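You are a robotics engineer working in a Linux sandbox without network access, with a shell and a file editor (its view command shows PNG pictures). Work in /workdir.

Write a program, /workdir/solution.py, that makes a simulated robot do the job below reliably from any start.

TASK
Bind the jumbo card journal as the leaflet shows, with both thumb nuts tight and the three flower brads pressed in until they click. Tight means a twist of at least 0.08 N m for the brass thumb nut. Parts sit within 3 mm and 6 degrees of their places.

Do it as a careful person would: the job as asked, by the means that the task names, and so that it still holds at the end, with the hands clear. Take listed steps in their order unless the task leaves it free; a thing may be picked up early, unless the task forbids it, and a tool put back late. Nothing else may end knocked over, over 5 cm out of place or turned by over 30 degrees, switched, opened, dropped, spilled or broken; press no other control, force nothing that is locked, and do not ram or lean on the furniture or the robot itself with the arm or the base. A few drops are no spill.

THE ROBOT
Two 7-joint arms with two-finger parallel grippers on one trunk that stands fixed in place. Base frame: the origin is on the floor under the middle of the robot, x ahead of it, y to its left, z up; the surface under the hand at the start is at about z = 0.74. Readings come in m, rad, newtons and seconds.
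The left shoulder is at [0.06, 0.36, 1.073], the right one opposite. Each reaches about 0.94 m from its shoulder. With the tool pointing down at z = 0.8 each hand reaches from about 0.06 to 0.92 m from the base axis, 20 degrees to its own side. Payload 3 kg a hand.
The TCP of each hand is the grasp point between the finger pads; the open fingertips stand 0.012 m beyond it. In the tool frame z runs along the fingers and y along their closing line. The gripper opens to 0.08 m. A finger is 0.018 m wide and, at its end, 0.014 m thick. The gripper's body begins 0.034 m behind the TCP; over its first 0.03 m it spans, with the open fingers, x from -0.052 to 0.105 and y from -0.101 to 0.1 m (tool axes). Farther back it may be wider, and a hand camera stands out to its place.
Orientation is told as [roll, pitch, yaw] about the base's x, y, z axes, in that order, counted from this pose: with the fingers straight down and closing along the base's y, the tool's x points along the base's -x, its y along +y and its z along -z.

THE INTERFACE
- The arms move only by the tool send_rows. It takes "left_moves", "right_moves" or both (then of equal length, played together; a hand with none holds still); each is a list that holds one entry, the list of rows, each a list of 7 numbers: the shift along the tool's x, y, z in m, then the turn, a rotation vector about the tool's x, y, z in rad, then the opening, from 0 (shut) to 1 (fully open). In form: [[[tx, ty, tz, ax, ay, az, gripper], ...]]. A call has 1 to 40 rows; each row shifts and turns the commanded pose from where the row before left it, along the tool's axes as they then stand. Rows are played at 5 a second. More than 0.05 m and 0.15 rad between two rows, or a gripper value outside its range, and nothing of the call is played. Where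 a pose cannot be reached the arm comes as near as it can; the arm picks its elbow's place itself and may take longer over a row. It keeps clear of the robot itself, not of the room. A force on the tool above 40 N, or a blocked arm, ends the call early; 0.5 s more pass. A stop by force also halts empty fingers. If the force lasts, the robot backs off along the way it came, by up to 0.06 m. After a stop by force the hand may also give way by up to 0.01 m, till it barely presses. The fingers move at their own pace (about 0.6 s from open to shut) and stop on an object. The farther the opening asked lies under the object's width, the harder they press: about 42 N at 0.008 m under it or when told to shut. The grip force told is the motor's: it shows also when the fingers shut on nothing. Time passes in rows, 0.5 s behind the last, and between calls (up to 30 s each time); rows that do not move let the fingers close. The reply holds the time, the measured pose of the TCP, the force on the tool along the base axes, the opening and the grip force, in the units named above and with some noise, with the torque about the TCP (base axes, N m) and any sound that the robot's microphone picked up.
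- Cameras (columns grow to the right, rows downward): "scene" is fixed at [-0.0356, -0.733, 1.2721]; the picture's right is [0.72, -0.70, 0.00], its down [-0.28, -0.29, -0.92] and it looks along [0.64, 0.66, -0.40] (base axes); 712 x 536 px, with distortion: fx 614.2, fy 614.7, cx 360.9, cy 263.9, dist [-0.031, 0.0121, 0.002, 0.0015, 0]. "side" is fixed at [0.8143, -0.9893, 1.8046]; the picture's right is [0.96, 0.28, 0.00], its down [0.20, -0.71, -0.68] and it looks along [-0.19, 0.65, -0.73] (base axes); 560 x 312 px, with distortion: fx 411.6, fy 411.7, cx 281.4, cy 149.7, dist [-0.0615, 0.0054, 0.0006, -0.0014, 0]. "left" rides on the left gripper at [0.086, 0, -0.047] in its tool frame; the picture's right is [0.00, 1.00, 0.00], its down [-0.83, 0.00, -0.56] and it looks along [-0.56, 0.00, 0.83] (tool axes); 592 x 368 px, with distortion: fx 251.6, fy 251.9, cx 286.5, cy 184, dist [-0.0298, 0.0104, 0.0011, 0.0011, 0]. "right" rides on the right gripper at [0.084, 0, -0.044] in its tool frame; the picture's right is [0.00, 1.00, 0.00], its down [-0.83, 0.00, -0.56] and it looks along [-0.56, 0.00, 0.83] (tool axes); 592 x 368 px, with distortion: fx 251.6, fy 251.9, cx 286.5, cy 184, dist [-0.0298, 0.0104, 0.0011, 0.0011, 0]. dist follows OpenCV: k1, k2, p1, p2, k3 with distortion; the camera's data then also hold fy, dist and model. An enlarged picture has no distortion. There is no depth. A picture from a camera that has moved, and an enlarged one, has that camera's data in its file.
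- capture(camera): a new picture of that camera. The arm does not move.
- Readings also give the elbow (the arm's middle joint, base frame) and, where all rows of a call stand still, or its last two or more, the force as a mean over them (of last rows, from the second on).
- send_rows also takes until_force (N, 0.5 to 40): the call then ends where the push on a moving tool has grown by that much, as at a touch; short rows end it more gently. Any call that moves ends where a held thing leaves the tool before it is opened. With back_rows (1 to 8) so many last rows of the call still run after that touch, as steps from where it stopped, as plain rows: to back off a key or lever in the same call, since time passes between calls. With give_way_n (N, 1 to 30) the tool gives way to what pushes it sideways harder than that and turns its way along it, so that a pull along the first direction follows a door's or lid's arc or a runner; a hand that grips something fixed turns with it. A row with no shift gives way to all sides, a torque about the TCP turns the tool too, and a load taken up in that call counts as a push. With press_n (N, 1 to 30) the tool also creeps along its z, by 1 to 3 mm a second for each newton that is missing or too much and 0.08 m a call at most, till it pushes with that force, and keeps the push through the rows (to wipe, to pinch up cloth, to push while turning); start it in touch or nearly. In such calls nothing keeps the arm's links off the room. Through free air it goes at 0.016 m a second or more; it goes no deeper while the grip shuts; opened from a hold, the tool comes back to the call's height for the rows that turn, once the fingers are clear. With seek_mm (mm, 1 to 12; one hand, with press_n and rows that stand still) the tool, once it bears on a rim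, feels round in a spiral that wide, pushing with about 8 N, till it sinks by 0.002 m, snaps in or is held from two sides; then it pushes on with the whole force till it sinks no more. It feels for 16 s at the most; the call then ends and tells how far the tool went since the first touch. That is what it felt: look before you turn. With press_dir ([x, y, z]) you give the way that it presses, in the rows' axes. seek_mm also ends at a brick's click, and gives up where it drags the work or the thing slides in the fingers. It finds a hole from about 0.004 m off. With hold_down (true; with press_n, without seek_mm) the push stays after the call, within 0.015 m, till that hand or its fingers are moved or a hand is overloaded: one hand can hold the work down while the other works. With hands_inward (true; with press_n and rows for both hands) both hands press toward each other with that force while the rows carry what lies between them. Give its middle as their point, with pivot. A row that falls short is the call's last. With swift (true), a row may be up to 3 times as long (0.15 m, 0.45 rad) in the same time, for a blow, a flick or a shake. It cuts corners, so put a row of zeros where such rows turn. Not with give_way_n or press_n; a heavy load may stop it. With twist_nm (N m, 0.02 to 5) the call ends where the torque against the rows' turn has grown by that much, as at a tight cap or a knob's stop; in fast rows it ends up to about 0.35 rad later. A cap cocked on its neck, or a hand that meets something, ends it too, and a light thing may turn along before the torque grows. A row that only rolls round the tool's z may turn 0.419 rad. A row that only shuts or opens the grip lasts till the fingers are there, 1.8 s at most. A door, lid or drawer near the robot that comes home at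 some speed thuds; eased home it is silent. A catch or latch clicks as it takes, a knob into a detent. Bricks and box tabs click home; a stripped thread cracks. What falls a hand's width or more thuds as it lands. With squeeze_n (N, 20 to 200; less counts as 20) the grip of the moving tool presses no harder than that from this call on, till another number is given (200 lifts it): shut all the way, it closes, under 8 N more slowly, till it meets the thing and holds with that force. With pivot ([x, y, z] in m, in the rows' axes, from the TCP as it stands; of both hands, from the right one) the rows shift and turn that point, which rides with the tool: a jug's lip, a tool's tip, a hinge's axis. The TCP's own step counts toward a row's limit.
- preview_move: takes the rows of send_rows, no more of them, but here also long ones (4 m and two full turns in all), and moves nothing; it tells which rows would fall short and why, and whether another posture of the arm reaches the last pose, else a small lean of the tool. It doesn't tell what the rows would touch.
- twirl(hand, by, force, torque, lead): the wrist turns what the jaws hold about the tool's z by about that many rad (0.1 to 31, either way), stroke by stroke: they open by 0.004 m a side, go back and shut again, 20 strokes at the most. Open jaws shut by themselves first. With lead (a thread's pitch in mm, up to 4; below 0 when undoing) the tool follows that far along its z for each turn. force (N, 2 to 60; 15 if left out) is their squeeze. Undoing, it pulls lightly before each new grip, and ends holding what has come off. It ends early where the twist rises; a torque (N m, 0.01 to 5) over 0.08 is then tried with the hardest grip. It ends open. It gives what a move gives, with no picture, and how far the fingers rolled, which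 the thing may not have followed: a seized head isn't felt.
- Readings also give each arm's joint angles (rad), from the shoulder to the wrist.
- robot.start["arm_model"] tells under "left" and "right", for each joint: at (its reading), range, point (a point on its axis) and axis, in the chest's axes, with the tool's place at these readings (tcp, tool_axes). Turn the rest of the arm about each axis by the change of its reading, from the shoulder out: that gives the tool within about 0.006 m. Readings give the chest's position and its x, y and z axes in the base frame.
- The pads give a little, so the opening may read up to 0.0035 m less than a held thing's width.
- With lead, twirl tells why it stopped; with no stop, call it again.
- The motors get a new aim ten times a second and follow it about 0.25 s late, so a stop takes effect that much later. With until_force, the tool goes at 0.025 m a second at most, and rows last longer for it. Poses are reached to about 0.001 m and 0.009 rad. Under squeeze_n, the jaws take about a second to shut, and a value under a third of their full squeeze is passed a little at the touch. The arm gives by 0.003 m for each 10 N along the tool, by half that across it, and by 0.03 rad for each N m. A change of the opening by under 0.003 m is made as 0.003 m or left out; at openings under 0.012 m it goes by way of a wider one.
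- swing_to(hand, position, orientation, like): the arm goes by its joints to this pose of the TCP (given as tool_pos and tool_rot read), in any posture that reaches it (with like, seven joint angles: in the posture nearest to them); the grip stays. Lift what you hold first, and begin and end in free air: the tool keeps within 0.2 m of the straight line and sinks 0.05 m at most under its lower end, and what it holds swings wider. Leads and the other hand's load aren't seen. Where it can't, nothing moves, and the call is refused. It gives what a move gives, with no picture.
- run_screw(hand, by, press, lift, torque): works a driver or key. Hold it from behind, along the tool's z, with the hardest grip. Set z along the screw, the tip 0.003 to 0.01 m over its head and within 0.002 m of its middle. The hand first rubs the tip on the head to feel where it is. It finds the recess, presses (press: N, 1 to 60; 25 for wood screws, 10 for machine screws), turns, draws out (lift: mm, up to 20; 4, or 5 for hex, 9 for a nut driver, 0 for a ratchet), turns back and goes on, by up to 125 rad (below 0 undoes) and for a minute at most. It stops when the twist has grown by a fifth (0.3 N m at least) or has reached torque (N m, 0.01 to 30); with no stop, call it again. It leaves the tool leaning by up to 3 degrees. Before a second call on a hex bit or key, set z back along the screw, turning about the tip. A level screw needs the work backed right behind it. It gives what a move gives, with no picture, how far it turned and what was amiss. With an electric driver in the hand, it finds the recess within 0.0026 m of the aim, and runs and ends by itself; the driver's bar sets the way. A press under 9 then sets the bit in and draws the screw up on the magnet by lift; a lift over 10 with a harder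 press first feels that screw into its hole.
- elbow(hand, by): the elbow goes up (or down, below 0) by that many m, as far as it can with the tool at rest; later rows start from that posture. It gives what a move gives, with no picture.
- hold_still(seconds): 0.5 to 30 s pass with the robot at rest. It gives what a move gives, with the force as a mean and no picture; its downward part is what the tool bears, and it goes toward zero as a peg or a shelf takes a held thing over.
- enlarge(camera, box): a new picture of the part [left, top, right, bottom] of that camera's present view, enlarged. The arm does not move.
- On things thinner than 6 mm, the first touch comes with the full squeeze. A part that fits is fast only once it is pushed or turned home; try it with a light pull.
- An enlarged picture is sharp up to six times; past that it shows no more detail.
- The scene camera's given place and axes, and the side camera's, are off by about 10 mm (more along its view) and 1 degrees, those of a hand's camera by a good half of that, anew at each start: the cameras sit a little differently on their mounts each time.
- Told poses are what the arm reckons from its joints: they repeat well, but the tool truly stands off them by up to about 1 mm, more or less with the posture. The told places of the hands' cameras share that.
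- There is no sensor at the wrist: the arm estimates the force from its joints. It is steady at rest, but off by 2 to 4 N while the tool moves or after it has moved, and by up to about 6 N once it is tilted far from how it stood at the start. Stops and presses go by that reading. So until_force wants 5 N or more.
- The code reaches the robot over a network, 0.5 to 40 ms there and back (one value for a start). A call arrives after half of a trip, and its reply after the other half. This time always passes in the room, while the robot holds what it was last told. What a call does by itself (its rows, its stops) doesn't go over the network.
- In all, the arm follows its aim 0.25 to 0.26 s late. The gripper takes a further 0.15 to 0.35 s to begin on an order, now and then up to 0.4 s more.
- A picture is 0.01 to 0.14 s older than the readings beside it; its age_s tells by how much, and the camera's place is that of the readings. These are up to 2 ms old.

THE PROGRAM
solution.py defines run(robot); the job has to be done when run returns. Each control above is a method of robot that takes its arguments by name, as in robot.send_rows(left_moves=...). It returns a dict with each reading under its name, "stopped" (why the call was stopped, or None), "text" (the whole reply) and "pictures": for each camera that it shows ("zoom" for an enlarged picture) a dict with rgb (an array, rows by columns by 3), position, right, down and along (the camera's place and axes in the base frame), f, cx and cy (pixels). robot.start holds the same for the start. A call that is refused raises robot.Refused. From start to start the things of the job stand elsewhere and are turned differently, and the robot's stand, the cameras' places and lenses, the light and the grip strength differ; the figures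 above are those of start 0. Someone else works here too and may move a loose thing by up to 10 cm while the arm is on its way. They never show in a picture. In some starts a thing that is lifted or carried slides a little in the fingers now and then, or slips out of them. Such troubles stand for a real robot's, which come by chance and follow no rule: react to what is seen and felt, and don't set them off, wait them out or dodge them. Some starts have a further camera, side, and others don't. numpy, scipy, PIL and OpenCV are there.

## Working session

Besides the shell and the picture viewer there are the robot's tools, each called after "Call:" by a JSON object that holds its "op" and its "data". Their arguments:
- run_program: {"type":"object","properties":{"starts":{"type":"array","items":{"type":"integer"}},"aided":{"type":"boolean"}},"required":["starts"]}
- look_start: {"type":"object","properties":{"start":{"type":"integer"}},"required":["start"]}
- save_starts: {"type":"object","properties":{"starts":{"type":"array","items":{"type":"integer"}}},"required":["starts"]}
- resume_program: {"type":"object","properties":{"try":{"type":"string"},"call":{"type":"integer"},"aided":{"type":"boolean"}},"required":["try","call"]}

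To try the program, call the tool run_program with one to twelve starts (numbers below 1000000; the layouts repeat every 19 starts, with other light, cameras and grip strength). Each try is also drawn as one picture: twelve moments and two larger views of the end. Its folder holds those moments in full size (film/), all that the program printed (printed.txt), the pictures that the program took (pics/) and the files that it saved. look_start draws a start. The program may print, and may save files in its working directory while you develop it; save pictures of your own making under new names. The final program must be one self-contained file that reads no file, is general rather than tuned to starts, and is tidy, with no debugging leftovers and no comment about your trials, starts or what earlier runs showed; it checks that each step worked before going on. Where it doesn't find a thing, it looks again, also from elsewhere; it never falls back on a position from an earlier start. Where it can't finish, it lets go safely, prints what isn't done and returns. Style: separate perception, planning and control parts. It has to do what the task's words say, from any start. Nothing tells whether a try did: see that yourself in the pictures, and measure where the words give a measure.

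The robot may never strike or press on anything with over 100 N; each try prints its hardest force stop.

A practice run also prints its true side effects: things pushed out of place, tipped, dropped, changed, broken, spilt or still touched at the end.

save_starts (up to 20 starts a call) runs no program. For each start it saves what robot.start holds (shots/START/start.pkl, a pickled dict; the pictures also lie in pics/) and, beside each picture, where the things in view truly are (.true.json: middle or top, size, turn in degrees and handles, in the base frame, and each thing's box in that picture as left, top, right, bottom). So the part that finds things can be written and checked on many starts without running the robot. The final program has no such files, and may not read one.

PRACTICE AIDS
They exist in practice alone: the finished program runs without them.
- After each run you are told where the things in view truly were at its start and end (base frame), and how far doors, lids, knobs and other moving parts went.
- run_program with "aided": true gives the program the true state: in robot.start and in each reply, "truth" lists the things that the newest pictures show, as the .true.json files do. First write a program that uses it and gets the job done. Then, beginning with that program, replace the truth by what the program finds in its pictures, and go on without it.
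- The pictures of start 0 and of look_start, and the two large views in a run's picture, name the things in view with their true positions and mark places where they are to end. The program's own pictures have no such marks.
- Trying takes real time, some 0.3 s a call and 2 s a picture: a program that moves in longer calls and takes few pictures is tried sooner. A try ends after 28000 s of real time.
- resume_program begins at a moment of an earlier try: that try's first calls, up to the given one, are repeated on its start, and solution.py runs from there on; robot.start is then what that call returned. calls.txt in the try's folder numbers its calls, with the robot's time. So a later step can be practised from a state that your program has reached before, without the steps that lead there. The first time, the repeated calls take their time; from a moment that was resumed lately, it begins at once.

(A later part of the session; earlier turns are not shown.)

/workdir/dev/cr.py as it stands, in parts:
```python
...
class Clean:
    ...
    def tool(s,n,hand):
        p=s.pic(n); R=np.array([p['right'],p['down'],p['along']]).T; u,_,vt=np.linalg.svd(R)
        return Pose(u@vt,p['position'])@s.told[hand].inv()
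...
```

```bash
cd /workdir && cat src/34_steps.py src/15_kit.py
```

```text
# ----------------------------------------------------------------------------
# Planning: the leaflet's steps and what is known of the table
# ----------------------------------------------------------------------------

DEEPEST_BEAD_CARRY = 30 * MM
NUT_DROP = 4 * MM
BRAD_STANDOFF = 2 * MM
# In some postures an arm misjudges its height by nearly this much.
HEIGHT_DOUBT = 3 * MM

# A step's seat, where its part rests until it is fastened, and its landmarks are given in the frame of the back cover.
Step = namedtuple("Step", "kind seat landmark points")


def leaflet_steps():
    tips, level, steps = POSTS + POST_HEIGHT * UP, 0.0, []
    for bead, card in LAYERS:
        steps += [Step(bead, post + (level + BEAD.foot) * UP, POST, tip[None]) for post, tip in zip(POSTS, tips)]
        level += BEAD_HEIGHT + SHAPES[card].foot
        steps.append(Step(card, level * UP, POST, tips))
    steps += [Step("nut", tip + (NUT.foot - NUT_DROP) * UP, POST, tip[None]) for tip in tips]
    holes = BRAD_HOLES + level * UP
    return steps + [Step("brad", hole + (BRAD.half_height + BRAD_STANDOFF) * UP, HOLE, hole[None]) for hole in holes]


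STEPS = leaflet_steps()
KIT = Counter(step.kind for step in STEPS)

# Heights over a part's seat: where its foot meets the post or hole, between which it may catch, where it is let go.
Descent = namedtuple("Descent", "entry catch clear release")


def plan_descent(step):
    shape = SHAPES[step.kind]
    entry = step.points[0, 2] + shape.foot - step.seat[2]
    if shape in (NUT, BRAD):
        return Descent(entry, entry, entry - 3 * MM, entry - 3 * MM if shape is BRAD else 0.0)
    release = max(entry - shape.foot - DEEPEST_BEAD_CARRY, 0.0) if shape is BEAD else 0.0
    return Descent(entry, entry - SHOULDER_DEPTH + MM, max(entry - SHOULDER_DEPTH - 3 * MM, 0.0), release)


def aligned_seat(step, jig, measured):
    """The step's seat in the base frame, given where its landmarks were measured."""
    expected = jig(step.points)
    seat = (jig @ Pose(t=step.seat)).shifted(measured.mean(0) - expected.mean(0))
    if len(measured) == 1:
        return seat
    yaws = [np.arctan2(*(points[0] - points[1])[1::-1]) for points in (measured, expected)]
    return seat.turned(wrap(yaws[0] - yaws[1]) * UP, measured.mean(0))


def wiggle(tool, top, bottom, radii, turns):
    """Poses that circle down over the tool pose and end in line with it again."""
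    shares = np.linspace(0, 1, 5 * turns)
    angles, radius = 2 * np.pi * turns * shares, np.interp(shares, (0, 1), radii)
    shifts = np.column_stack([radius * np.cos(angles), radius * np.sin(angles), top + (bottom - top) * shares])
    return [tool.shifted(shift) for shift in shifts] + [tool.raised(bottom)]


def straight_down(tool, top, bottom, step):
    return [tool.raised(rise) for rise in np.linspace(top, bottom, int(np.ceil((top - bottom) / step)) + 1)[1:]]


class Scene:
    """Where the board and the parts are known to be."""

    def __init__(self):
        self.board = self.jig = None
        self.fixtures, self.loose, self.fitted = [], [], []

    def set_board(self, board):
        self.board, self.jig = board, board.raised(BACK_COVER.foot)
        self.fixtures = [solid.moved(board) for solid in FIXTURES]
        self.fixtures += [solid.moved(self.jig) for solid in BACK_COVER.solids]

    def seat(self, step):
        return self.jig @ Pose(t=step.seat)

    def goal(self, step):
        """The pose in which the step's part is let go."""
        return self.seat(step).raised(plan_descent(step).release)

    def is_seated(self, step, pose):
        """Whether a part in this pose is down on the step's post or in its hole."""
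        shape, offset = SHAPES[step.kind], self.seat(step).inv() @ right_way_up(Part(step.kind, pose))
        points = POSTS if isinstance(shape, Card) else np.zeros((1, 3))
        rise, lean = (HEIGHT_DOUBT, 20 * DEG) if shape is BRAD else (BEAD_HEIGHT / 2, 6 * DEG)
        return (displacement(offset.at_height(0), Pose(), points) < 6 * MM and -7 * MM < offset.t[2] < rise
                and angle_between(offset.axis, UP) < lean)

    def count_as_fitted(self, step, part):
        self.loose = [other for other in self.loose if other is not part]
        self.fitted.append(Part(step.kind, self.seat(step)))

    def solids(self, *but):
        return self.fixtures + [solid for part in self.loose + self.fitted if part not in but for solid in part.solids]

    def solids_near(self, point, *but):
        return [solid for solid in self.solids(*but) if solid.distance(point) < 0.08]

    def solids_round_tip(self, tip):
        """What may hide a post's end, which the post itself does not."""
        return [solid for solid in self.solids_near(tip) if solid.distance(tip) > 3 * MM]

    def missing(self):
        return KIT - Counter(part.kind for part in self.loose + self.fitted)

    def small_parts(self):
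        return [part for part in self.loose + self.fitted if isinstance(part.shape, Round)]

    def knows_part_at(self, point, within):
        return any(np.linalg.norm(part.pose.t - point) < within for part in self.small_parts())

    def knows_card_at(self, pose):
        return any(displacement(part.pose, pose, POSTS) < 5 * MM
                   for part in self.loose + self.fitted if isinstance(part.shape, Card))

    def on_a_card(self, point):
        sheets = [part.solids[0] for part in self.loose + self.fitted if isinstance(part.shape, Card)]
        return not in_sight(sheets + [BACK_COVER.sheet.moved(self.jig)], OVERHEAD, point - 0.1 * UP)

    def fallen(self, part):
        """The part's pose after a straight fall onto what is known to be under it."""
        drops = np.arange(0, 0.4, 2 * MM)
        points = part.pose(part.shape.points) - drops[:, None, None] * UP
        return part.pose.raised(-drops[np.argmax(clearance(self.solids(part), points, 2 * MM) < MM)])

    def hides_place(self, step, part):
        return clearance(part.solids, self.jig(step.points), 0.02) < 0.015

    def choose(self, step, history, first_choice):
        """The best transfer for a step; a part that was handled already goes before the others."""
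        parts = sorted((part for part in self.loose if part.kind == step.kind),
                       key=lambda part: (part is not first_choice, np.linalg.norm(part.pose.t - self.seat(step).t)))
        best = None
        for part in parts:
            goal = None if self.hides_place(step, part) else self.goal(step)
            bound = best.cost - 0.5 if best else np.inf
            best = plan_transfer(part, goal, self.solids(part), self.board.R[:, 0], history, bound) or best
            if best and part is first_choice:
                break
        return best

    def removal(self, part, history=()):
        """The best transfer of a part to a free spot."""
        return plan_transfer(part, None, self.solids(part), self.board.R[:, 0], history)

    def will_be_shut_in(self, part):
        """Whether a small part lies behind the jig where it is hard to take once the journal stands in front of it."""
        ahead, aside, _ = self.jig.inv()(part.pose.t)
        if isinstance(part.shape, Card) or ahead < 0.03 or abs(aside) > 0.22:
            return False
        journal = [solid for step in STEPS for solid in Part(step.kind, self.seat(step)).solids]
        return not plan_transfer(part, None, self.solids(part) + journal, self.board.R[:, 0], bound=2 * REGRASP_COST)

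    def hindrance(self, part):
        """A loose neighbour without which the part could be taken."""
        for other in self.loose:
            if other is not part and clearance(other.solids, part.pose(part.shape.points), 0.04) < 0.035 \
                    and plan_transfer(part, None, self.solids(part, other), self.board.R[:, 0]):
                return other
        return None


# ----------------------------------------------------------------------------
# Models of the hand and of the kit (sizes in millimetres)
# ----------------------------------------------------------------------------

def finger_solids(gap):
    segments = (((-9, 0, -6), (9, 14.5, 12)), ((-10, 8, -14), (10, 21, -6)), ((-10.5, 11, -36), (10.5, 27, -14)))
    return [box(*(np.array(segment) + (0, gap / MM / 2, 0)) * (1, side, 1)) for segment in segments for side in (-1, 1)]


@lru_cache(maxsize=None)
def finger_points(gap):
    """Points on the fingers, close together round the tips."""
    rim = np.vstack([np.linspace(a, b, int(np.linalg.norm((b - a)[::2]) / (2.5 * MM)) + 1, endpoint=False)
                     for a, b in zip(PAD_OUTLINE[1:14], PAD_OUTLINE[2:15])]) * (1, 0, 1)
    tips = [(rim + (0, gap / 2 + depth * MM, 0)) * (1, side, 1) for depth in (0, 5, 10, 14.5) for side in (-1, 1)]
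    return np.vstack(tips + [solid.surface(8 * MM) for solid in finger_solids(gap)[2:]])


PALM_POINTS = np.vstack([box(low, high).surface(spacing * MM) for low, high, spacing in (
    ((-20, -100, -34), (20, 100, -34), 8), ((-31, -102, -110), (31, 102, -50), 30), ((-52, -16, -80), (-30, 16, -46), 12),
    ((40, -30, -49), (96, 30, -49), 10), ((100, -30, -90), (112, 30, -70), 15), ((-50, -50, -250), (50, 50, -130), 50))])


class Round:
    """A turned part. Its z points up once it is fitted; its origin is the middle of the first drum, the one to grip."""

    def __init__(self, drums, rings, brass):
        self.solids = [drum(*sizes) for sizes in drums]
        self.rings = np.vstack([circle_edge((0, 0, z * MM), radius * MM, int(12 + 3 * radius)) for radius, z in rings])
        self.reversible = len(drums) == 1
        self.handle = self.solids[0]
        self.radius, _, self.half_height = self.handle.half
        self.foot = -min(low for _, low, _ in drums) * MM
        self.points = np.vstack([solid.surface(4 * MM) for solid in self.solids])
        self.skin = self.handle.surface(2.6 * MM)
        self.brass = np.full(len(self.skin), brass)

    def jaw_lines(self, pose, along):
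        """Lines (direction, middle, width) along which the jaws can close; along is a level direction to include."""
        level = unit(np.cross(UP if abs(pose.axis[2]) < np.cos(4 * DEG) else along, pose.axis))
        return [(turn(pose.axis * spin) @ level, pose.t, 2 * self.radius) for spin in np.arange(0, 360, 15) * DEG]

    def silhouette(self, eye):
        return [flank_edge(solid, eye, int(1.6 * solid.half[2] / MM)) for solid in self.solids]

    def outline(self, eye):
        outline = np.vstack([self.rings] + self.silhouette(eye))
        return outline[in_sight(self.solids, eye, outline[:, :3])]


class Brad(Round):
    """A brass head with a rounded upper edge and a flower on top, on a pin."""

    def __init__(self):
        super().__init__([(7.95, -3, 3), (1.46, -9, -3)], [(7.95, -3), (6.77, 4.2)], True)
        self.brass = (self.skin[:, 2] < self.half_height) | (np.hypot(*self.skin.T[:2]) > 7 * MM)

    def silhouette(self, eye):
        edge = circle_edge((0, 0, self.half_height), 6.75 * MM, 36)
        outward, sight = unit(edge[:, :3] * (1, 1, 0)), eye - edge[:, :3]
        slope = np.arctan(-(outward * sight).sum(1) / sight[:, 2])
        edge[:, :3] += 1.2 * MM * (np.cos(slope)[:, None] * outward + np.sin(slope)[:, None] * UP)
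        return super().silhouette(eye) + [edge[slope > 0]]


class Card:
    """A page or a cover. Its origin is the middle of its upper face, its y points to the spine."""

    reversible = False

    def __init__(self, length, width, thickness, block, panel, holes, posts=()):
        x, y = length / 2, width / 2
        self.foot = thickness * MM
        self.sheet = box((-x, -y, -thickness), (x, y, 0))
        self.handle = box((block[0], block[2], 0), (block[1], block[3], 8.4))
        self.posts = [drum(2.45, 0, POST_HEIGHT / MM - 1.8, *post[:2] / MM) for post in posts]
        self.solids = [self.sheet, self.handle] + self.posts
        self.marks = np.vstack([rectangle_edge(-x, x, -y, y, 0, 16), rectangle_edge(*panel, 0, 14),
                                rectangle_edge(*block, 8.4, 7)]
                               + [circle_edge(centre, radius * MM, 16) for centre, radius in holes])
        self.points = np.vstack([self.sheet.surface(10 * MM), self.handle.surface(10 * MM)])

    def jaw_lines(self, pose, _along):
        """Lines across the block; jaws that close off its middle slide the card along."""
        offsets = MM * np.array([(0, 0), (0, -10), (0, 10), (-16, 0), (16, 0)])
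        return [(sign * pose.R[:, k], pose(self.handle.pose.t) + pose.R[:, [k, 1 - k]] @ offset, 2 * self.handle.half[k])
                for k, sign, offset in product((0, 1), (-1, 1), offsets)]

    def outline(self, eye):
        outline = np.vstack([self.marks] + [flank_edge(post, eye, 12) for post in self.posts])
        return outline[in_sight(self.solids[1:], eye, outline[:, :3])]


class Post:
    """The threaded end of a binding post. Its origin is the middle of its tip."""

    solids = [drum(2.49, -11, -1.8), drum(2.38, -35, -12)]

    def outline(self, eye):
        outline = np.vstack([circle_edge((0, 0, 0), 1.5 * MM, 14), circle_edge((0, 0, -1.8 * MM), 2.49 * MM, 20)]
                            + [flank_edge(solid, eye, 12) for solid in self.solids])
        return outline[(outline[:, 2] != -1.8 * MM) | (outline[:, :2] @ eye[:2] < 0)]


class Hole:
    """The rim of a hole for a brad."""

    @staticmethod
    def outline(_eye):
        return circle_edge((0, 0, 0), 2.1 * MM, 28)


POST_HEIGHT = 63.4 * MM
BEAD_HEIGHT = 9 * MM
THREAD_LENGTH = 8 * MM
SHOULDER_DEPTH = 12 * MM
THREAD_PITCH = 0.8 * MM
POSTS = MM * np.array([(36, 42.5, 0), (-36, 42.5, 0)])
BRAD_HOLES = MM * np.array([(-41, 13.9, 0), (-41, -11.1, 0), (-41, -36.1, 0)])

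BEAD = Round([(7.47, -4.47, 4.47)], [(7.47, 4.47), (7.47, -4.47), (3.05, 4.47), (3.05, -4.47)], False)
NUT = Round([(10.2, -3.7, 3.7), (6.43, -6.85, -3.7), (9.0, 3.7, 5.3)],
            [(10.2, 3.7), (10.2, -3.7), (9.0, 5.3), (6.43, -6.85), (2.8, -6.85)], True)
BRAD, POST, HOLE = Brad(), Post(), Hole()
PAGE = Card(124, 104, 1.5, (-15, 15, -20, 10), (-48.15, 44.25, -39.7, 28.05), [(post, 3.35) for post in POSTS])
COVER = Card(130, 108, 2.4, (-15, 15, -28, 12), (-26.6, 56, -46.2, 25),
             [(post, 3.1) for post in POSTS] + [(hole, 2.1) for hole in BRAD_HOLES])
BACK_COVER = Card(130, 108, 2.4, (-15, 15, -20, 10), (-26.6, 56, -46.2, 25), [], POSTS)

# The work board has its origin in the middle of its upper face, under the jig.
BOARD_Z = TABLE_Z + 0.01
BOARD = box((-150, -370, -10), (150, 370, 0))
TABLE = box((-405, -600, -60), (390, 600, -10))
HOLDER = box((-127, -358, 0), (-103, -237, 10))
COVER_REST = [box((12, y - 5, 0), (132, y + 5, 8)) for y in (-110, -190)]
LEAFLET = box((0, -211, -5), (150, 211, 330)).moved(Pose(turn((0, 31 * DEG, 0)), (0.173, 0, -0.006)))
BRACKETS = [box(np.multiply(low, (sx, sy, 1)), (73.5 * sx, 62.5 * sy, 5))
            for low in ((41.5, 54.5, 0), (65.5, 30.5, 0)) for sx in (-1, 1) for sy in (-1, 1)]
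FIXTURES = [TABLE, BOARD, HOLDER, LEAFLET] + COVER_REST + BRACKETS

SHAPES = {"brown bead": BEAD, "white bead": BEAD, "nut": NUT, "brad": BRAD, "front cover": COVER,
          "green page": PAGE, "pink page": PAGE, "yellow page": PAGE, "blue page": PAGE}
LAYERS = (("brown bead", "green page"), ("white bead", "pink page"), ("brown bead", "yellow page"),
          ("white bead", "blue page"), ("brown bead", "front cover"))
# Hues as log(red / green) and log(blue / green), against the grey of the table.
CARD_HUES = {"green page": (-0.22, -0.45), "pink page": (0.36, 0.11), "yellow page": (0.17, -0.78),
             "blue page": (-0.22, 0.29), "front cover": (-0.6, 0.06)}


@dataclass(eq=False)
class Part:
    kind: str
    pose: Pose

    @property
    def shape(self):
        return SHAPES[self.kind]

    @property
    def solids(self):
        return [solid.moved(self.pose) for solid in self.shape.solids]
```

```bash
cd /workdir && cat src/40_hand.py src/42_arms.py; cat dev/t_press.py
```

```text
# ----------------------------------------------------------------------------
# Control: one arm with its gripper and camera
# ----------------------------------------------------------------------------

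ROW_TIME = 0.2
FASTEST_ROLL = 0.41


class Mishap(Exception):
    """An attempt went wrong; another one may work."""


class Unfinished(Exception):
    """The job cannot go on."""


class Hand:
    """Moves one arm from its measured pose to wanted poses and takes pictures with its camera."""

    def __init__(self, robot, name, readings):
        self.robot, self.name, self.readings = robot, name, readings
        self.side = 1 if name == "left" else -1
        self.mount = nominal_mount()
        self.opening = self.gap
        self.aim, self.aim_checks = self.pose, 1
        self.clicks = 0
        self.lens = robot.capture(camera=name)["pictures"][name]

    def reading(self, key):
        return self.readings[f"{self.name}_{key}"]

    @property
    def pose(self):
        return tool_pose(self.reading("tool_pos"), *self.reading("tool_rot"))

    @property
    def gap(self):
        return float(self.reading("finger_gap"))

    @property
    def push(self):
        """The upward force on the tool."""
        return float(self.reading("contact_force")[2])

    def call(self, control, **arguments):
        try:
            reply = control(**arguments)
        except self.robot.Refused as refusal:
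            self.forget_aim()
            raise Mishap(f"the robot refused: {refusal}") from refusal
        self.readings.update(reply)
        self.clicks += any(sound in str(reply.get("heard")) for sound in ("snap", "click"))
        return reply

    def row(self, step=np.zeros(6), opening=None):
        opening = self.opening if opening is None else opening
        return [float(value) for value in step] + [float(np.clip(opening / FULL_GAP, 0, 1))]

    def send(self, rows, **options):
        for first in range(0, len(rows), 40):
            reply = self.call(self.robot.send_rows, **{f"{self.name}_moves": [rows[first:first + 40]]}, **options)
            if reply["stopped"]:
                break
        return reply

    def settle(self):
        for _ in range(4):
            before = self.pose
            self.send([self.row()])
            if np.linalg.norm(self.pose(CAMERA_PLACE) - before(CAMERA_PLACE)) < 0.4 * MM:
                break

    def open_to(self, gap):
        self.opening = gap
        self.send([self.row()] * 2)

    def shut(self, squeeze):
        self.opening = 0.0
        self.send([self.row()] * 3, squeeze_n=squeeze)

    def move(self, *poses, speed=0.22, spin=0.65, **options):
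        return self.follow(path_through(self.side, (self.aim,) + poses, speed * ROW_TIME, spin * ROW_TIME), **options)

    def follow(self, path, **options):
        """Play a row for each pose of the path, and keep track of the pose that the arm is left aiming at."""
        steps = [(a, (b.t - a.t) @ a.R, rotation_between(a, b)) for a, b in zip([self.aim] + path, path)]
        reply = self.send([self.row(np.r_[shift, rotvec]) for _, shift, rotvec in steps], **options)
        self.aim, pose = path[-1], self.pose
        if reply["stopped"]:
            passed = [a @ Pose(turn(share * rotvec), share * shift)
                      for a, shift, rotvec in steps for share in np.linspace(0, 1, 21)]
            self.aim, self.aim_checks = min(passed, key=lambda aim: separation(aim, pose)), 1
        elif not options:
            self.aim_checks = min(self.aim_checks + 1, 8) if separation(self.aim, pose) < 3 * MM else 1
            share = 1 / self.aim_checks
            self.aim = self.aim @ Pose(turn(share * rotation_between(self.aim, pose)), share * self.aim.inv()(pose.t))
        return reply

    def forget_aim(self):
        self.aim, self.aim_checks = self.pose, 1

    def wind(self, angle, width):
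        """Take light hold of a round thing, roll it clockwise with a slight push, let go and roll back."""
        count = int(np.ceil(angle / FASTEST_ROLL))
        roll, push = np.array([0, 0, 0, 0, 0, angle / count]), np.array([0, 0, 1.2 * MM, 0, 0, 0])
        forth = [self.row(step, width - 3 * MM) for step in [np.zeros(6), push] + [roll] * count]
        back = [self.row(step) for step in [np.zeros(6), -push] + [-roll] * count]
        if self.send(forth + back, squeeze_n=200)["stopped"]:
            self.forget_aim()

    def twirl(self, **options):
        reply = self.call(self.robot.twirl, hand=self.name, **options)
        self.opening = self.gap
        self.forget_aim()
        return reply

    def picture(self, box):
        return self.call(self.robot.enlarge, camera=self.name, box=[round(edge) for edge in box])["pictures"]["zoom"]

    def box_round(self, point, radius):
        """The part of the camera's picture that shows a ball given in the tool frame."""
        x, y, depth = self.mount.inv()(point)
        depth = max(depth, 0.02)
        size = np.array(self.lens["rgb"].shape[1::-1], float)
        ray = np.array([x, y]) / depth
        r2 = min(ray @ ray, 2.0)
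        k1, k2 = self.lens.get("dist", (0, 0))[:2]
        middle = [self.lens["cx"], self.lens["cy"]] + self.lens["f"] * ray * (1 + k1 * r2 + k2 * r2 * r2)
        half = size * np.clip(self.lens["f"] * radius / depth * np.hypot(1, ray[1]) / size[1], 1 / 12, 0.5)
        middle = np.clip(middle, half, size - half)
        return np.r_[middle - half, middle + half]

    def view(self, box):
        return View(self.picture(box), self.pose, self.mount, self.gap)

    def look(self, point, radius):
        return self.view(self.box_round(self.pose.inv()(point), radius))

    def look_all_over(self):
        """Enlarged views that together cover the camera's picture down to the fingers."""
        size = np.array(self.lens["rgb"].shape[1::-1])
        corners = grid_points((0, 0.31, 0.62), (0, 0.337))
        return [self.view(np.r_[corner * size, (corner + 0.38) * size]) for corner in corners]

    def look_in_hand(self, point, radius):
        """A view of a point given in the tool frame, with the tool frame as its world."""
        return View(self.picture(self.box_round(point, radius)), Pose(), self.mount, self.gap)

    def pad_views(self, radius):
        return [PadView(self.picture(self.box_round(pad_corners(side).mean(0), radius)), side) for side in (-1, 1)]

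    def centred_pad_views(self):
        """Close views of the open pads, aimed by means of wider ones."""
        rough = calibrate_mount(self.pad_views(0.032))
        if rough.support > GOOD_SUPPORT:
            self.mount = rough.pose
        return self.pad_views(0.019)


# ----------------------------------------------------------------------------
# Control: both arms in the scene
# ----------------------------------------------------------------------------

class Arms:
    """Takes one hand at a time across the table while the other waits at its side."""

    def __init__(self, robot, scene):
        readings = dict(robot.start)
        self.hands = {1: Hand(robot, "left", readings), -1: Hand(robot, "right", readings)}
        self.scene = scene

    @property
    def clicks(self):
        return sum(hand.clicks for hand in self.hands.values())

    def nearest(self, point):
        return min(self.hands.values(), key=lambda hand: np.linalg.norm(hand.pose.t - point))

    def travel(self, hand, end, load=None):
        for _ in range(2):
            if hand.move(*plan_route(hand.side, hand.aim, end, self.scene.solids(), hand.gap, load))["stopped"]:
                raise Mishap("the hand was stopped on its way")
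            hand.settle()
            if separation(hand.pose, end) < 5 * MM:
                return
        raise Mishap("the hand did not arrive")

    def park(self, hand):
        rest = tool_pose((0.45, hand.side * 0.5, 1.0), yaw=hand.side * 0.3)
        if separation(hand.pose, rest) > 0.02:
            self.travel(hand, rest)

    def take(self, side):
        """The hand on that side, once the other is out of its way."""
        self.park(self.hands[-side])
        return self.hands[side]

    def calibrate(self, hand):
        """Find how a hand's camera sits, from its fingers in front of different backgrounds."""
        if hand.gap < FULL_GAP - MM:
            hand.open_to(FULL_GAP)
        best, views = Fit(hand.mount, 0.0, 0), hand.centred_pad_views()
        for x, y in ((0.45, 0.5), (0.4, 0.3), (0.6, 0.4)):
            if best.support < 0.94:
                self.travel(hand, tool_pose((x, hand.side * y, 1.0), yaw=hand.side * 0.3))
                views = views[-2:] + hand.centred_pad_views()
                best = max(best, calibrate_mount(views), key=lambda fit: fit.support)
        if best.support < GOOD_SUPPORT:
            raise Unfinished(f"the {hand.name} camera does not show its fingers")
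        hand.mount = best.pose




def run(robot):
    _R[0]=r=Spy(robot); st=dict(robot.start)
    h=Hand(r,'right',st); h.opening=0.0
    tool=h.pose.raised(-0.01); p=tool.t-0.015*UP
    h.look(p,0.035); r.enlarge(camera='scene',box=[250,200,420,330])
    for depth in np.r_[-2:8:0.5]*MM:
        rep=h.move(tool.raised(-depth),speed=0.015,until_force=HARDEST_PRESS)
        print(round(depth*1e3,1),mm(h.pose.t-tool.t),h.reading('contact_force'),h.reading('wrist_torque'),rep.get('heard'),(rep['stopped'] or '')[:85])
        h.look(p,0.035)
        if h.clicks or rep['stopped']: break
    h.move(tool.at_height(OVER_POSTS_Z),speed=0.06); h.look(p,0.035)
```

```bash
cd /workdir && diff -r src src_027 && echo same; sed -n '1030,1062p' runs/027_start256/calls.txt | cut -c1-330; cat dev/spy.py | head -120
```

```text
same
1030 1246.2 s send_rows
1031 1246.9 s send_rows
1032 1246.9 s enlarge
1033 1250.3 s send_rows
1034 1251.0 s send_rows
1035 1251.0 s enlarge
1036 1253.3 s send_rows
1037 1254.8 s send_rows
1038 1256.3 s send_rows
1039 1259.7 s send_rows
1040 1260.3 s send_rows
1041 1260.3 s enlarge
1042 1263.8 s send_rows
1043 1263.8 s enlarge
1044 1269.8 s send_rows
1045 1269.8 s enlarge
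1046 1272.5 s send_rows
1047 1274.3 s send_rows
1048 1275.6 s send_rows
1049 1275.6 s enlarge
1050 1277.2 s send_rows
1051 1277.9 s send_rows
1052 1280.0 s send_rows
1053 1280.7 s send_rows
1054 1281.7 s send_rows
1055 1283.2 s send_rows
1056 1284.9 s send_rows
1057 1285.6 s send_rows
1058 1285.6 s enlarge
1059 1286.9 s send_rows
1060 1287.6 s send_rows
1061 1287.6 s enlarge
1062 1289.2 s send_rows


# ---- development logging
_T0=_time.time(); _R=[None]; _KEEP=[]
def _now(): r=_R[0]; return f"@{r.n} t{r.last.get('time_s',0):.0f} w{(_time.time()-_T0)/60:.1f}"
def _ang(p): return (tool_angles(p)/DEG).round().astype(int)
def _tilt(p): return round(angle_between(p.axis,UP)/DEG,1)
def _wrap(owner,name,before=None,after=None):
    f=owner[name] if isinstance(owner,dict) else getattr(owner,name)
    def g(*a,**k):
        if before: before(*a,**k)
        r=f(*a,**k)
        if after: after(r,*a,**k)
        return r
    if isinstance(owner,dict): owner[name]=g
    else: setattr(owner,name,g)
_G=globals(); _VIEWS={}
def _v(r,v,picture,tool,mount,gap): v.n=_R[0].n; _VIEWS[v.n]=(v.f,v.centre,tool.R,tool.t,mount.R,mount.t,gap)
_wrap(View,'__init__',after=_v)
def _f(fit): return f's{fit.support:.2f}/{fit.count} @{_R[0].n}'
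_wrap(_G,'calibrate_mount',after=lambda r,v:L('mount',mm(r.pose.t),_f(r)))
_wrap(_G,'recognise',after=lambda r,v,c,b:L(' found',r and r.kind,(r.pose.t if r else c).round(3),r and _tilt(r.pose),'@%d'%_R[0].n))
_wrap(Plan,'find_card',after=lambda r,p,k,h:L(' card',k,r.pose.t.round(3),round(r.pose.yaw/DEG),_tilt(r.pose),_f(r)))
_wrap(_G,'fit_lying_card',after=lambda r,v,p,b,*a:L('  lying',mm(r.pose.t-p.pose.t),_tilt(r.pose),_f(r)))
_wrap(_G,'fit_below',after=lambda r,v,p,b:L('  below',mm(r.pose.t-p.pose.t),_f(r)))
_wrap(_G,'fit_in_hand',after=lambda r,v,s,h:L('  inhand',mm(r.pose.t),'d',mm(r.pose.t-h.t),(h.R@rotation_between(h,r.pose)/DEG).round(1),_f(r)))
_wrap(_G,'fit_landmark',after=lambda r,v,s,p,b:L('  mark',mm(r.pose.t-p),_f(r)))
_wrap(_G,'fit_on_seat',after=lambda r,v,s,p,b:L('  seat',mm(r.pose.t-p.t),'z',round(r.pose.t[2]*1e3,1),_tilt(r.pose),_f(r)))
_wrap(Lookout,'survey',before=lambda s,st:L('SURVEY',_now()))
_wrap(Handling,'lower',after=lambda r,s,t,p:L('  lower',r,mm(s.hand.pose.t-p[-1].t),s.hand.reading('contact_force'),'gap',round(s.hand.gap*1e3,1)))
_wrap(Hand,'shut',after=lambda r,h,q:L('  shut',round(h.gap*1e3,1),mm(h.pose.t-h.aim.t)))
_wrap(Hand,'wind',after=lambda r,h,*a:L('  wind',_now(),mm(h.pose.t-h.aim.t)))
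_wrap(Hand,'move',after=lambda r,h,*a,**k:k.get('until_force',0)>20 and L('  press',mm(h.pose.t-a[-1].t),h.push))
_wrap(Job,'carry_out',before=lambda j,st,t:L(' try',t.part.pose.t.round(3),_tilt(t.part.pose),'LR'[t.grasp.side<0],'final' if t.final else 'stage',_ang(t.grasp.tool),_ang(t.place),f'c{t.cost:.1f}',_now()))
def _save(j,name):
    P=lambda ps:[(p.kind,p.pose.R,p.pose.t) for p in ps]; s=j.scene
    pickle.dump(dict(n=_R[0].n,m={k:(h.mount.R,h.mount.t) for k,h in j.arms.hands.items()},B=(s.board.R,s.board.t),loose=P(s.loose),fitted=P(s.fitted)),open(name,'wb')); pickle.dump(_VIEWS,open('views.pkl','wb'))
def _load(j,name):
    d=pickle.load(open(name,'rb')); s=j.scene; s.set_board(Pose(*d['B'])); s.loose,s.fitted=([Part(k,Pose(R,t)) for k,R,t in d[q]] for q in('loose','fitted'))
    for k,h in j.arms.hands.items(): h.mount=Pose(*d['m'][k])
def _step(j,st): n=len(j.scene.fitted); _save(j,f'state_{n}.pkl'); L('STEP',n,st.kind,_now())
_wrap(Job,'do_step',before=_step)
_H=[None]
_wrap(Hand,'send',before=lambda h,*a,**k:_H.__setitem__(0,h))
_wrap(Job,'square_up',before=lambda j:(_save(j,'state_20.pkl'),L('SQUARE',_now())))
_wrap(_G,'straighten_cover',before=lambda a,s,t:L('  straighten',mm(s.t-t.t),(s.yaw-t.yaw)/DEG,_now()))
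_wrap(Likeness,'guesses',after=lambda r,l,v:L('  guesses',len(r),r and r[0].t.round(3),r and _tilt(r[0])))
def _mishap(s,*a): L('  MISHAP',*a,_now(),*([mm(h.pose.t-h.aim.t),h.reading('contact_force'),h.reading('joint angles')] if (h:=_H[0]) and ('met' in a[0] or 'arrive' in a[0] or 'stopped' in a[0]) else [])); Exception.__init__(s,*a)
Mishap.__init__=_mishap
_run=run
def run(robot):
    _R[0]=Spy(robot)
    try: _run(_R[0])
    except Exception: L('CRASH',traceback.format_exc()); print('CRASH')
    L('END',_now()); pickle.dump(_VIEWS,open('views.pkl','wb'))
```

```bash
cd /workdir && cat dev/cr.py; ls runs/027_start256 runs/027_start256/pics | head -20; ls runs/027_start256/pics | tail -70 | tr '\n' ' '; grep -n -i "brad" runs/026_start240/log.txt | tail -12 | cut -c1-220
```

```text
"""views of a clean-build run, rebuilt from its pictures (needs save_starts for that start)"""
from rv import *
import json
class Clean:
    def __init__(s,name):
        s.d=glob.glob('/workdir/runs/'+name)[0]; s.T,s.calls=table(s.d)
        st=pickle.load(open('/workdir/shots/%s/start.pkl'%s.d.split('start')[-1],'rb')); s.st=st
        s.told={}
        for n in('left','right'):
            p=st['pictures'][n]; cam=Pose(np.array([p['right'],p['down'],p['along']]).T,p['position'])
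            s.told[n]=tool_pose(st[n+'_tool_pos'],*st[n+'_tool_rot']).inv()@cam
        s.mount={}
    def pic(s,n):
        j=json.load(open(s.T[n].replace('.png','.json'))); j['rgb']=cv2.imread(s.T[n])[...,::-1]; return j
    def cal(s,hand,ns):
        fit=calibrate_mount([PadView(s.pic(n),(-1,1)[i%2]) for i,n in enumerate(ns)]); s.mount[hand]=fit.pose; return fit
    def tool(s,n,hand):
        p=s.pic(n); R=np.array([p['right'],p['down'],p['along']]).T; u,_,vt=np.linalg.svd(R)
        return Pose(u@vt,p['position'])@s.told[hand].inv()
    def view(s,n,hand,gap=FULL_GAP):
        v=View(s.pic(n),s.tool(n,hand),s.mount[hand],gap); v.n=n; return v
runs/027_start256:
calls.txt
film
film.png
pics
printed.txt
solution.py

runs/027_start256/pics:
000_left.json
000_left.png
000_right.json
000_right.png
000_scene.json
000_scene.png
000_side.json
000_side.png
001_left.json
001_left.png
002_right.json
887_zoom.json 887_zoom.png 889_zoom.json 889_zoom.png 892_zoom.json 892_zoom.png 896_zoom.json 896_zoom.png 899_zoom.json 899_zoom.png 903_zoom.json 903_zoom.png 906_zoom.json 906_zoom.png 909_zoom.json 909_zoom.png 910_zoom.json 910_zoom.png 913_zoom.json 913_zoom.png 914_zoom.json 914_zoom.png 918_zoom.json 918_zoom.png 919_zoom.json 919_zoom.png 922_zoom.json 922_zoom.png 928_zoom.json 928_zoom.png 929_zoom.json 929_zoom.png 930_zoom.json 930_zoom.png 932_zoom.json 932_zoom.png 933_zoom.json 933_zoom.png 934_zoom.json 934_zoom.png 937_zoom.json 937_zoom.png 938_zoom.json 938_zoom.png 939_zoom.json 939_zoom.png 943_zoom.json 943_zoom.png 947_zoom.json 947_zoom.png 950_zoom.json 950_zoom.png 953_zoom.json 953_zoom.png 956_zoom.json 956_zoom.png 963_zoom.json 963_zoom.png 965_zoom.json 965_zoom.png 970_zoom.json 970_zoom.png 974_zoom.json 974_zoom.png 984_zoom.json 984_zoom.png 990_zoom.json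 990_zoom.png 995_zoom.json 995_zoom.png 23: found brad [0.558, -0.14, 0.748] 43.1 @173
24: found brad [0.53, -0.157, 0.749] 0.2 @182
26: found brad [0.545, -0.217, 0.749] 0.1 @204
271:STEP 17 brad @962 t1146 w46.5
284:STEP 18 brad @994 t1182 w48.3
298:STEP 19 brad @1025 t1216 w50.5
```

```bash
cd /workdir && sed -n '271,298p' runs/026_start240/log.txt | cut -c1-160; cat > dev/e_bradlow.py <<'E'
import glob,re,numpy as np
first=[];second=[]
for f in sorted(glob.glob('/workdir/runs/0[12][3679]_start*/log.txt')):
    on=False;k=0
    for l in open(f):
        if l.startswith('STEP'): on='brad' in l;k=0
        if l.startswith(' try'): k=0; final='final' in l
        if on and l.startswith('  lower') and final:
            v=[float(x) for x in re.findall(r'-?\d+\.?\d*',l)]
            (first if k==0 else second).append(v[:6]); k+=1
a=np.array(first);b=np.array(second)
for n,x in(('first',a),('second',b)):
    print(n,len(x)); print(' dz',np.percentile(x[:,2],[0,1,5,50,95,99,100])); print(' fz',np.percentile(x[:,5],[0,1,5,50,95,99,100]))
print(np.sort(a[:,2])[-10:], np.sort(b[:,2])[-10:])
E
dev/py dev/e_bradlow.py
cat > dev/e_256.py <<'E'
from cr import *
c=Clean('027_start256')
ks=sorted(k for k in c.T if 1025<=k<=1058)
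for k in ks:
    try: print(k,c.T[k].split('/')[-1],(c.tool(k,'right').t*1e3).round(2))
    except Exception as e: print(k,c.T[k],e)
E
dev/py dev/e_256.py
```

```text
STEP 17 brad @962 t1146 w46.5
 try [0.53, -0.157, 0.749] 0.2 R final [0, 0, 60] [0, 0, 45] c0.2 @962 t1146 w46.5
  mark [-0.2, 0.59, 0.04] s1.00/84 @972
  below [-0.03, 0.06, 0.14] s0.99/77 @975
  shut 14.4 [0.34, 0.65, -0.43]
  inhand [0.67, 0.06, 7.38] d [0.67, 0.06, -0.12] [-0.1, 0.0, 0.0] s0.98/55 @982
  inhand [0.76, 0.05, 7.31] d [0.1, -0.01, -0.06] [0.1, -0.1, -0.0] s1.00/55 @984
  lower True [-0.05, 0.26, -0.36] [0.9, -0.9, 0.4] gap 14.4
  inhand [0.77, 0.04, 7.3] d [0.01, -0.0, -0.02] [-0.0, -0.1, 0.0] s0.99/55 @986
  lower True [-0.05, 0.26, -0.26] [0.8, -0.9, 0.4] gap 14.4
  seat [-0.02, 0.28, -0.83] z 810.0 0.1 s0.96/75 @990
   # 993 send_rows {'until_force': 31.0} {'heard': 'snap'}
  press [0.13, 0.47, 5.18] 8.2
STEP 18 brad @994 t1182 w48.3
 try [0.545, -0.217, 0.749] 0.1 R final [0, 0, 15] [0, 0, 45] c0.6 @994 t1182 w48.3
  mark [0.09, 1.12, -0.48] s1.00/84 @1003
  below [-0.13, 0.11, -0.06] s1.00/75 @1006
  shut 14.6 [0.88, 0.1, -0.03]
  inhand [0.43, 0.08, 7.16] d [0.43, 0.08, -0.34] [0.7, -0.4, -0.0] s0.98/57 @1012
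  inhand [0.8, 0.03, 7.01] d [0.37, -0.05, -0.15] [0.2, 0.4, -0.0] s1.00/57 @1014
  lower True [0.76, 0.67, 0.17] [0.0, -1.3, 1.2] gap 14.6
  inhand [0.67, 0.07, 7.07] d [-0.13, 0.04, 0.06] [-0.3, -0.1, -0.0] s0.93/57 @1016
  lower True [0.76, 0.67, 0.17] [-0.1, -1.3, 1.3] gap 14.6
  seat [0.15, -0.16, -0.33] z 810.0 0.2 s0.99/75 @1020
  press [0.77, 0.29, 5.61] 7.6
   # 1024 send_rows {'until_force': 31.0} {'heard': 'snap'}
  press [0.97, 0.29, 7.21] 11.6
STEP 19 brad @1025 t1216 w50.5
first 158
 dz [-0.6    -0.5843 -0.343   0.28    0.923   1.0429  1.13  ]
 fz [-3.2   -2.544 -1.315  0.3    2.015  2.543  3.5  ]
second 158
 dz [-0.6    -0.4843 -0.296   0.32    0.9315  1.0429  1.13  ]
 fz [-3.1   -2.544 -1.415  0.3    2.1    2.586  2.8  ]
[0.92 0.92 0.94 0.95 0.95 0.99 1.02 1.03 1.06 1.13] [0.92 0.93 0.94 0.95 0.95 0.99 1.02 1.03 1.06 1.13]
1026 1087_zoom.png [617.42  29.3  854.73]
1029 1090_zoom.png [670.41  18.51 854.94]
1032 1093_zoom.png [606.42  82.3  854.93]
1035 1096_zoom.png [540.05 -46.96 798.06]
1041 1102_zoom.png [617.05  28.66 850.09]
1043 1104_zoom.png [615.94  27.83 826.69]
1045 1107_zoom.png [614.99  27.16 821.79]
1049 1111_zoom.png [614.74  27.33 849.54]
1058 1120_zoom.png [623.63  10.75 855.47]
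```

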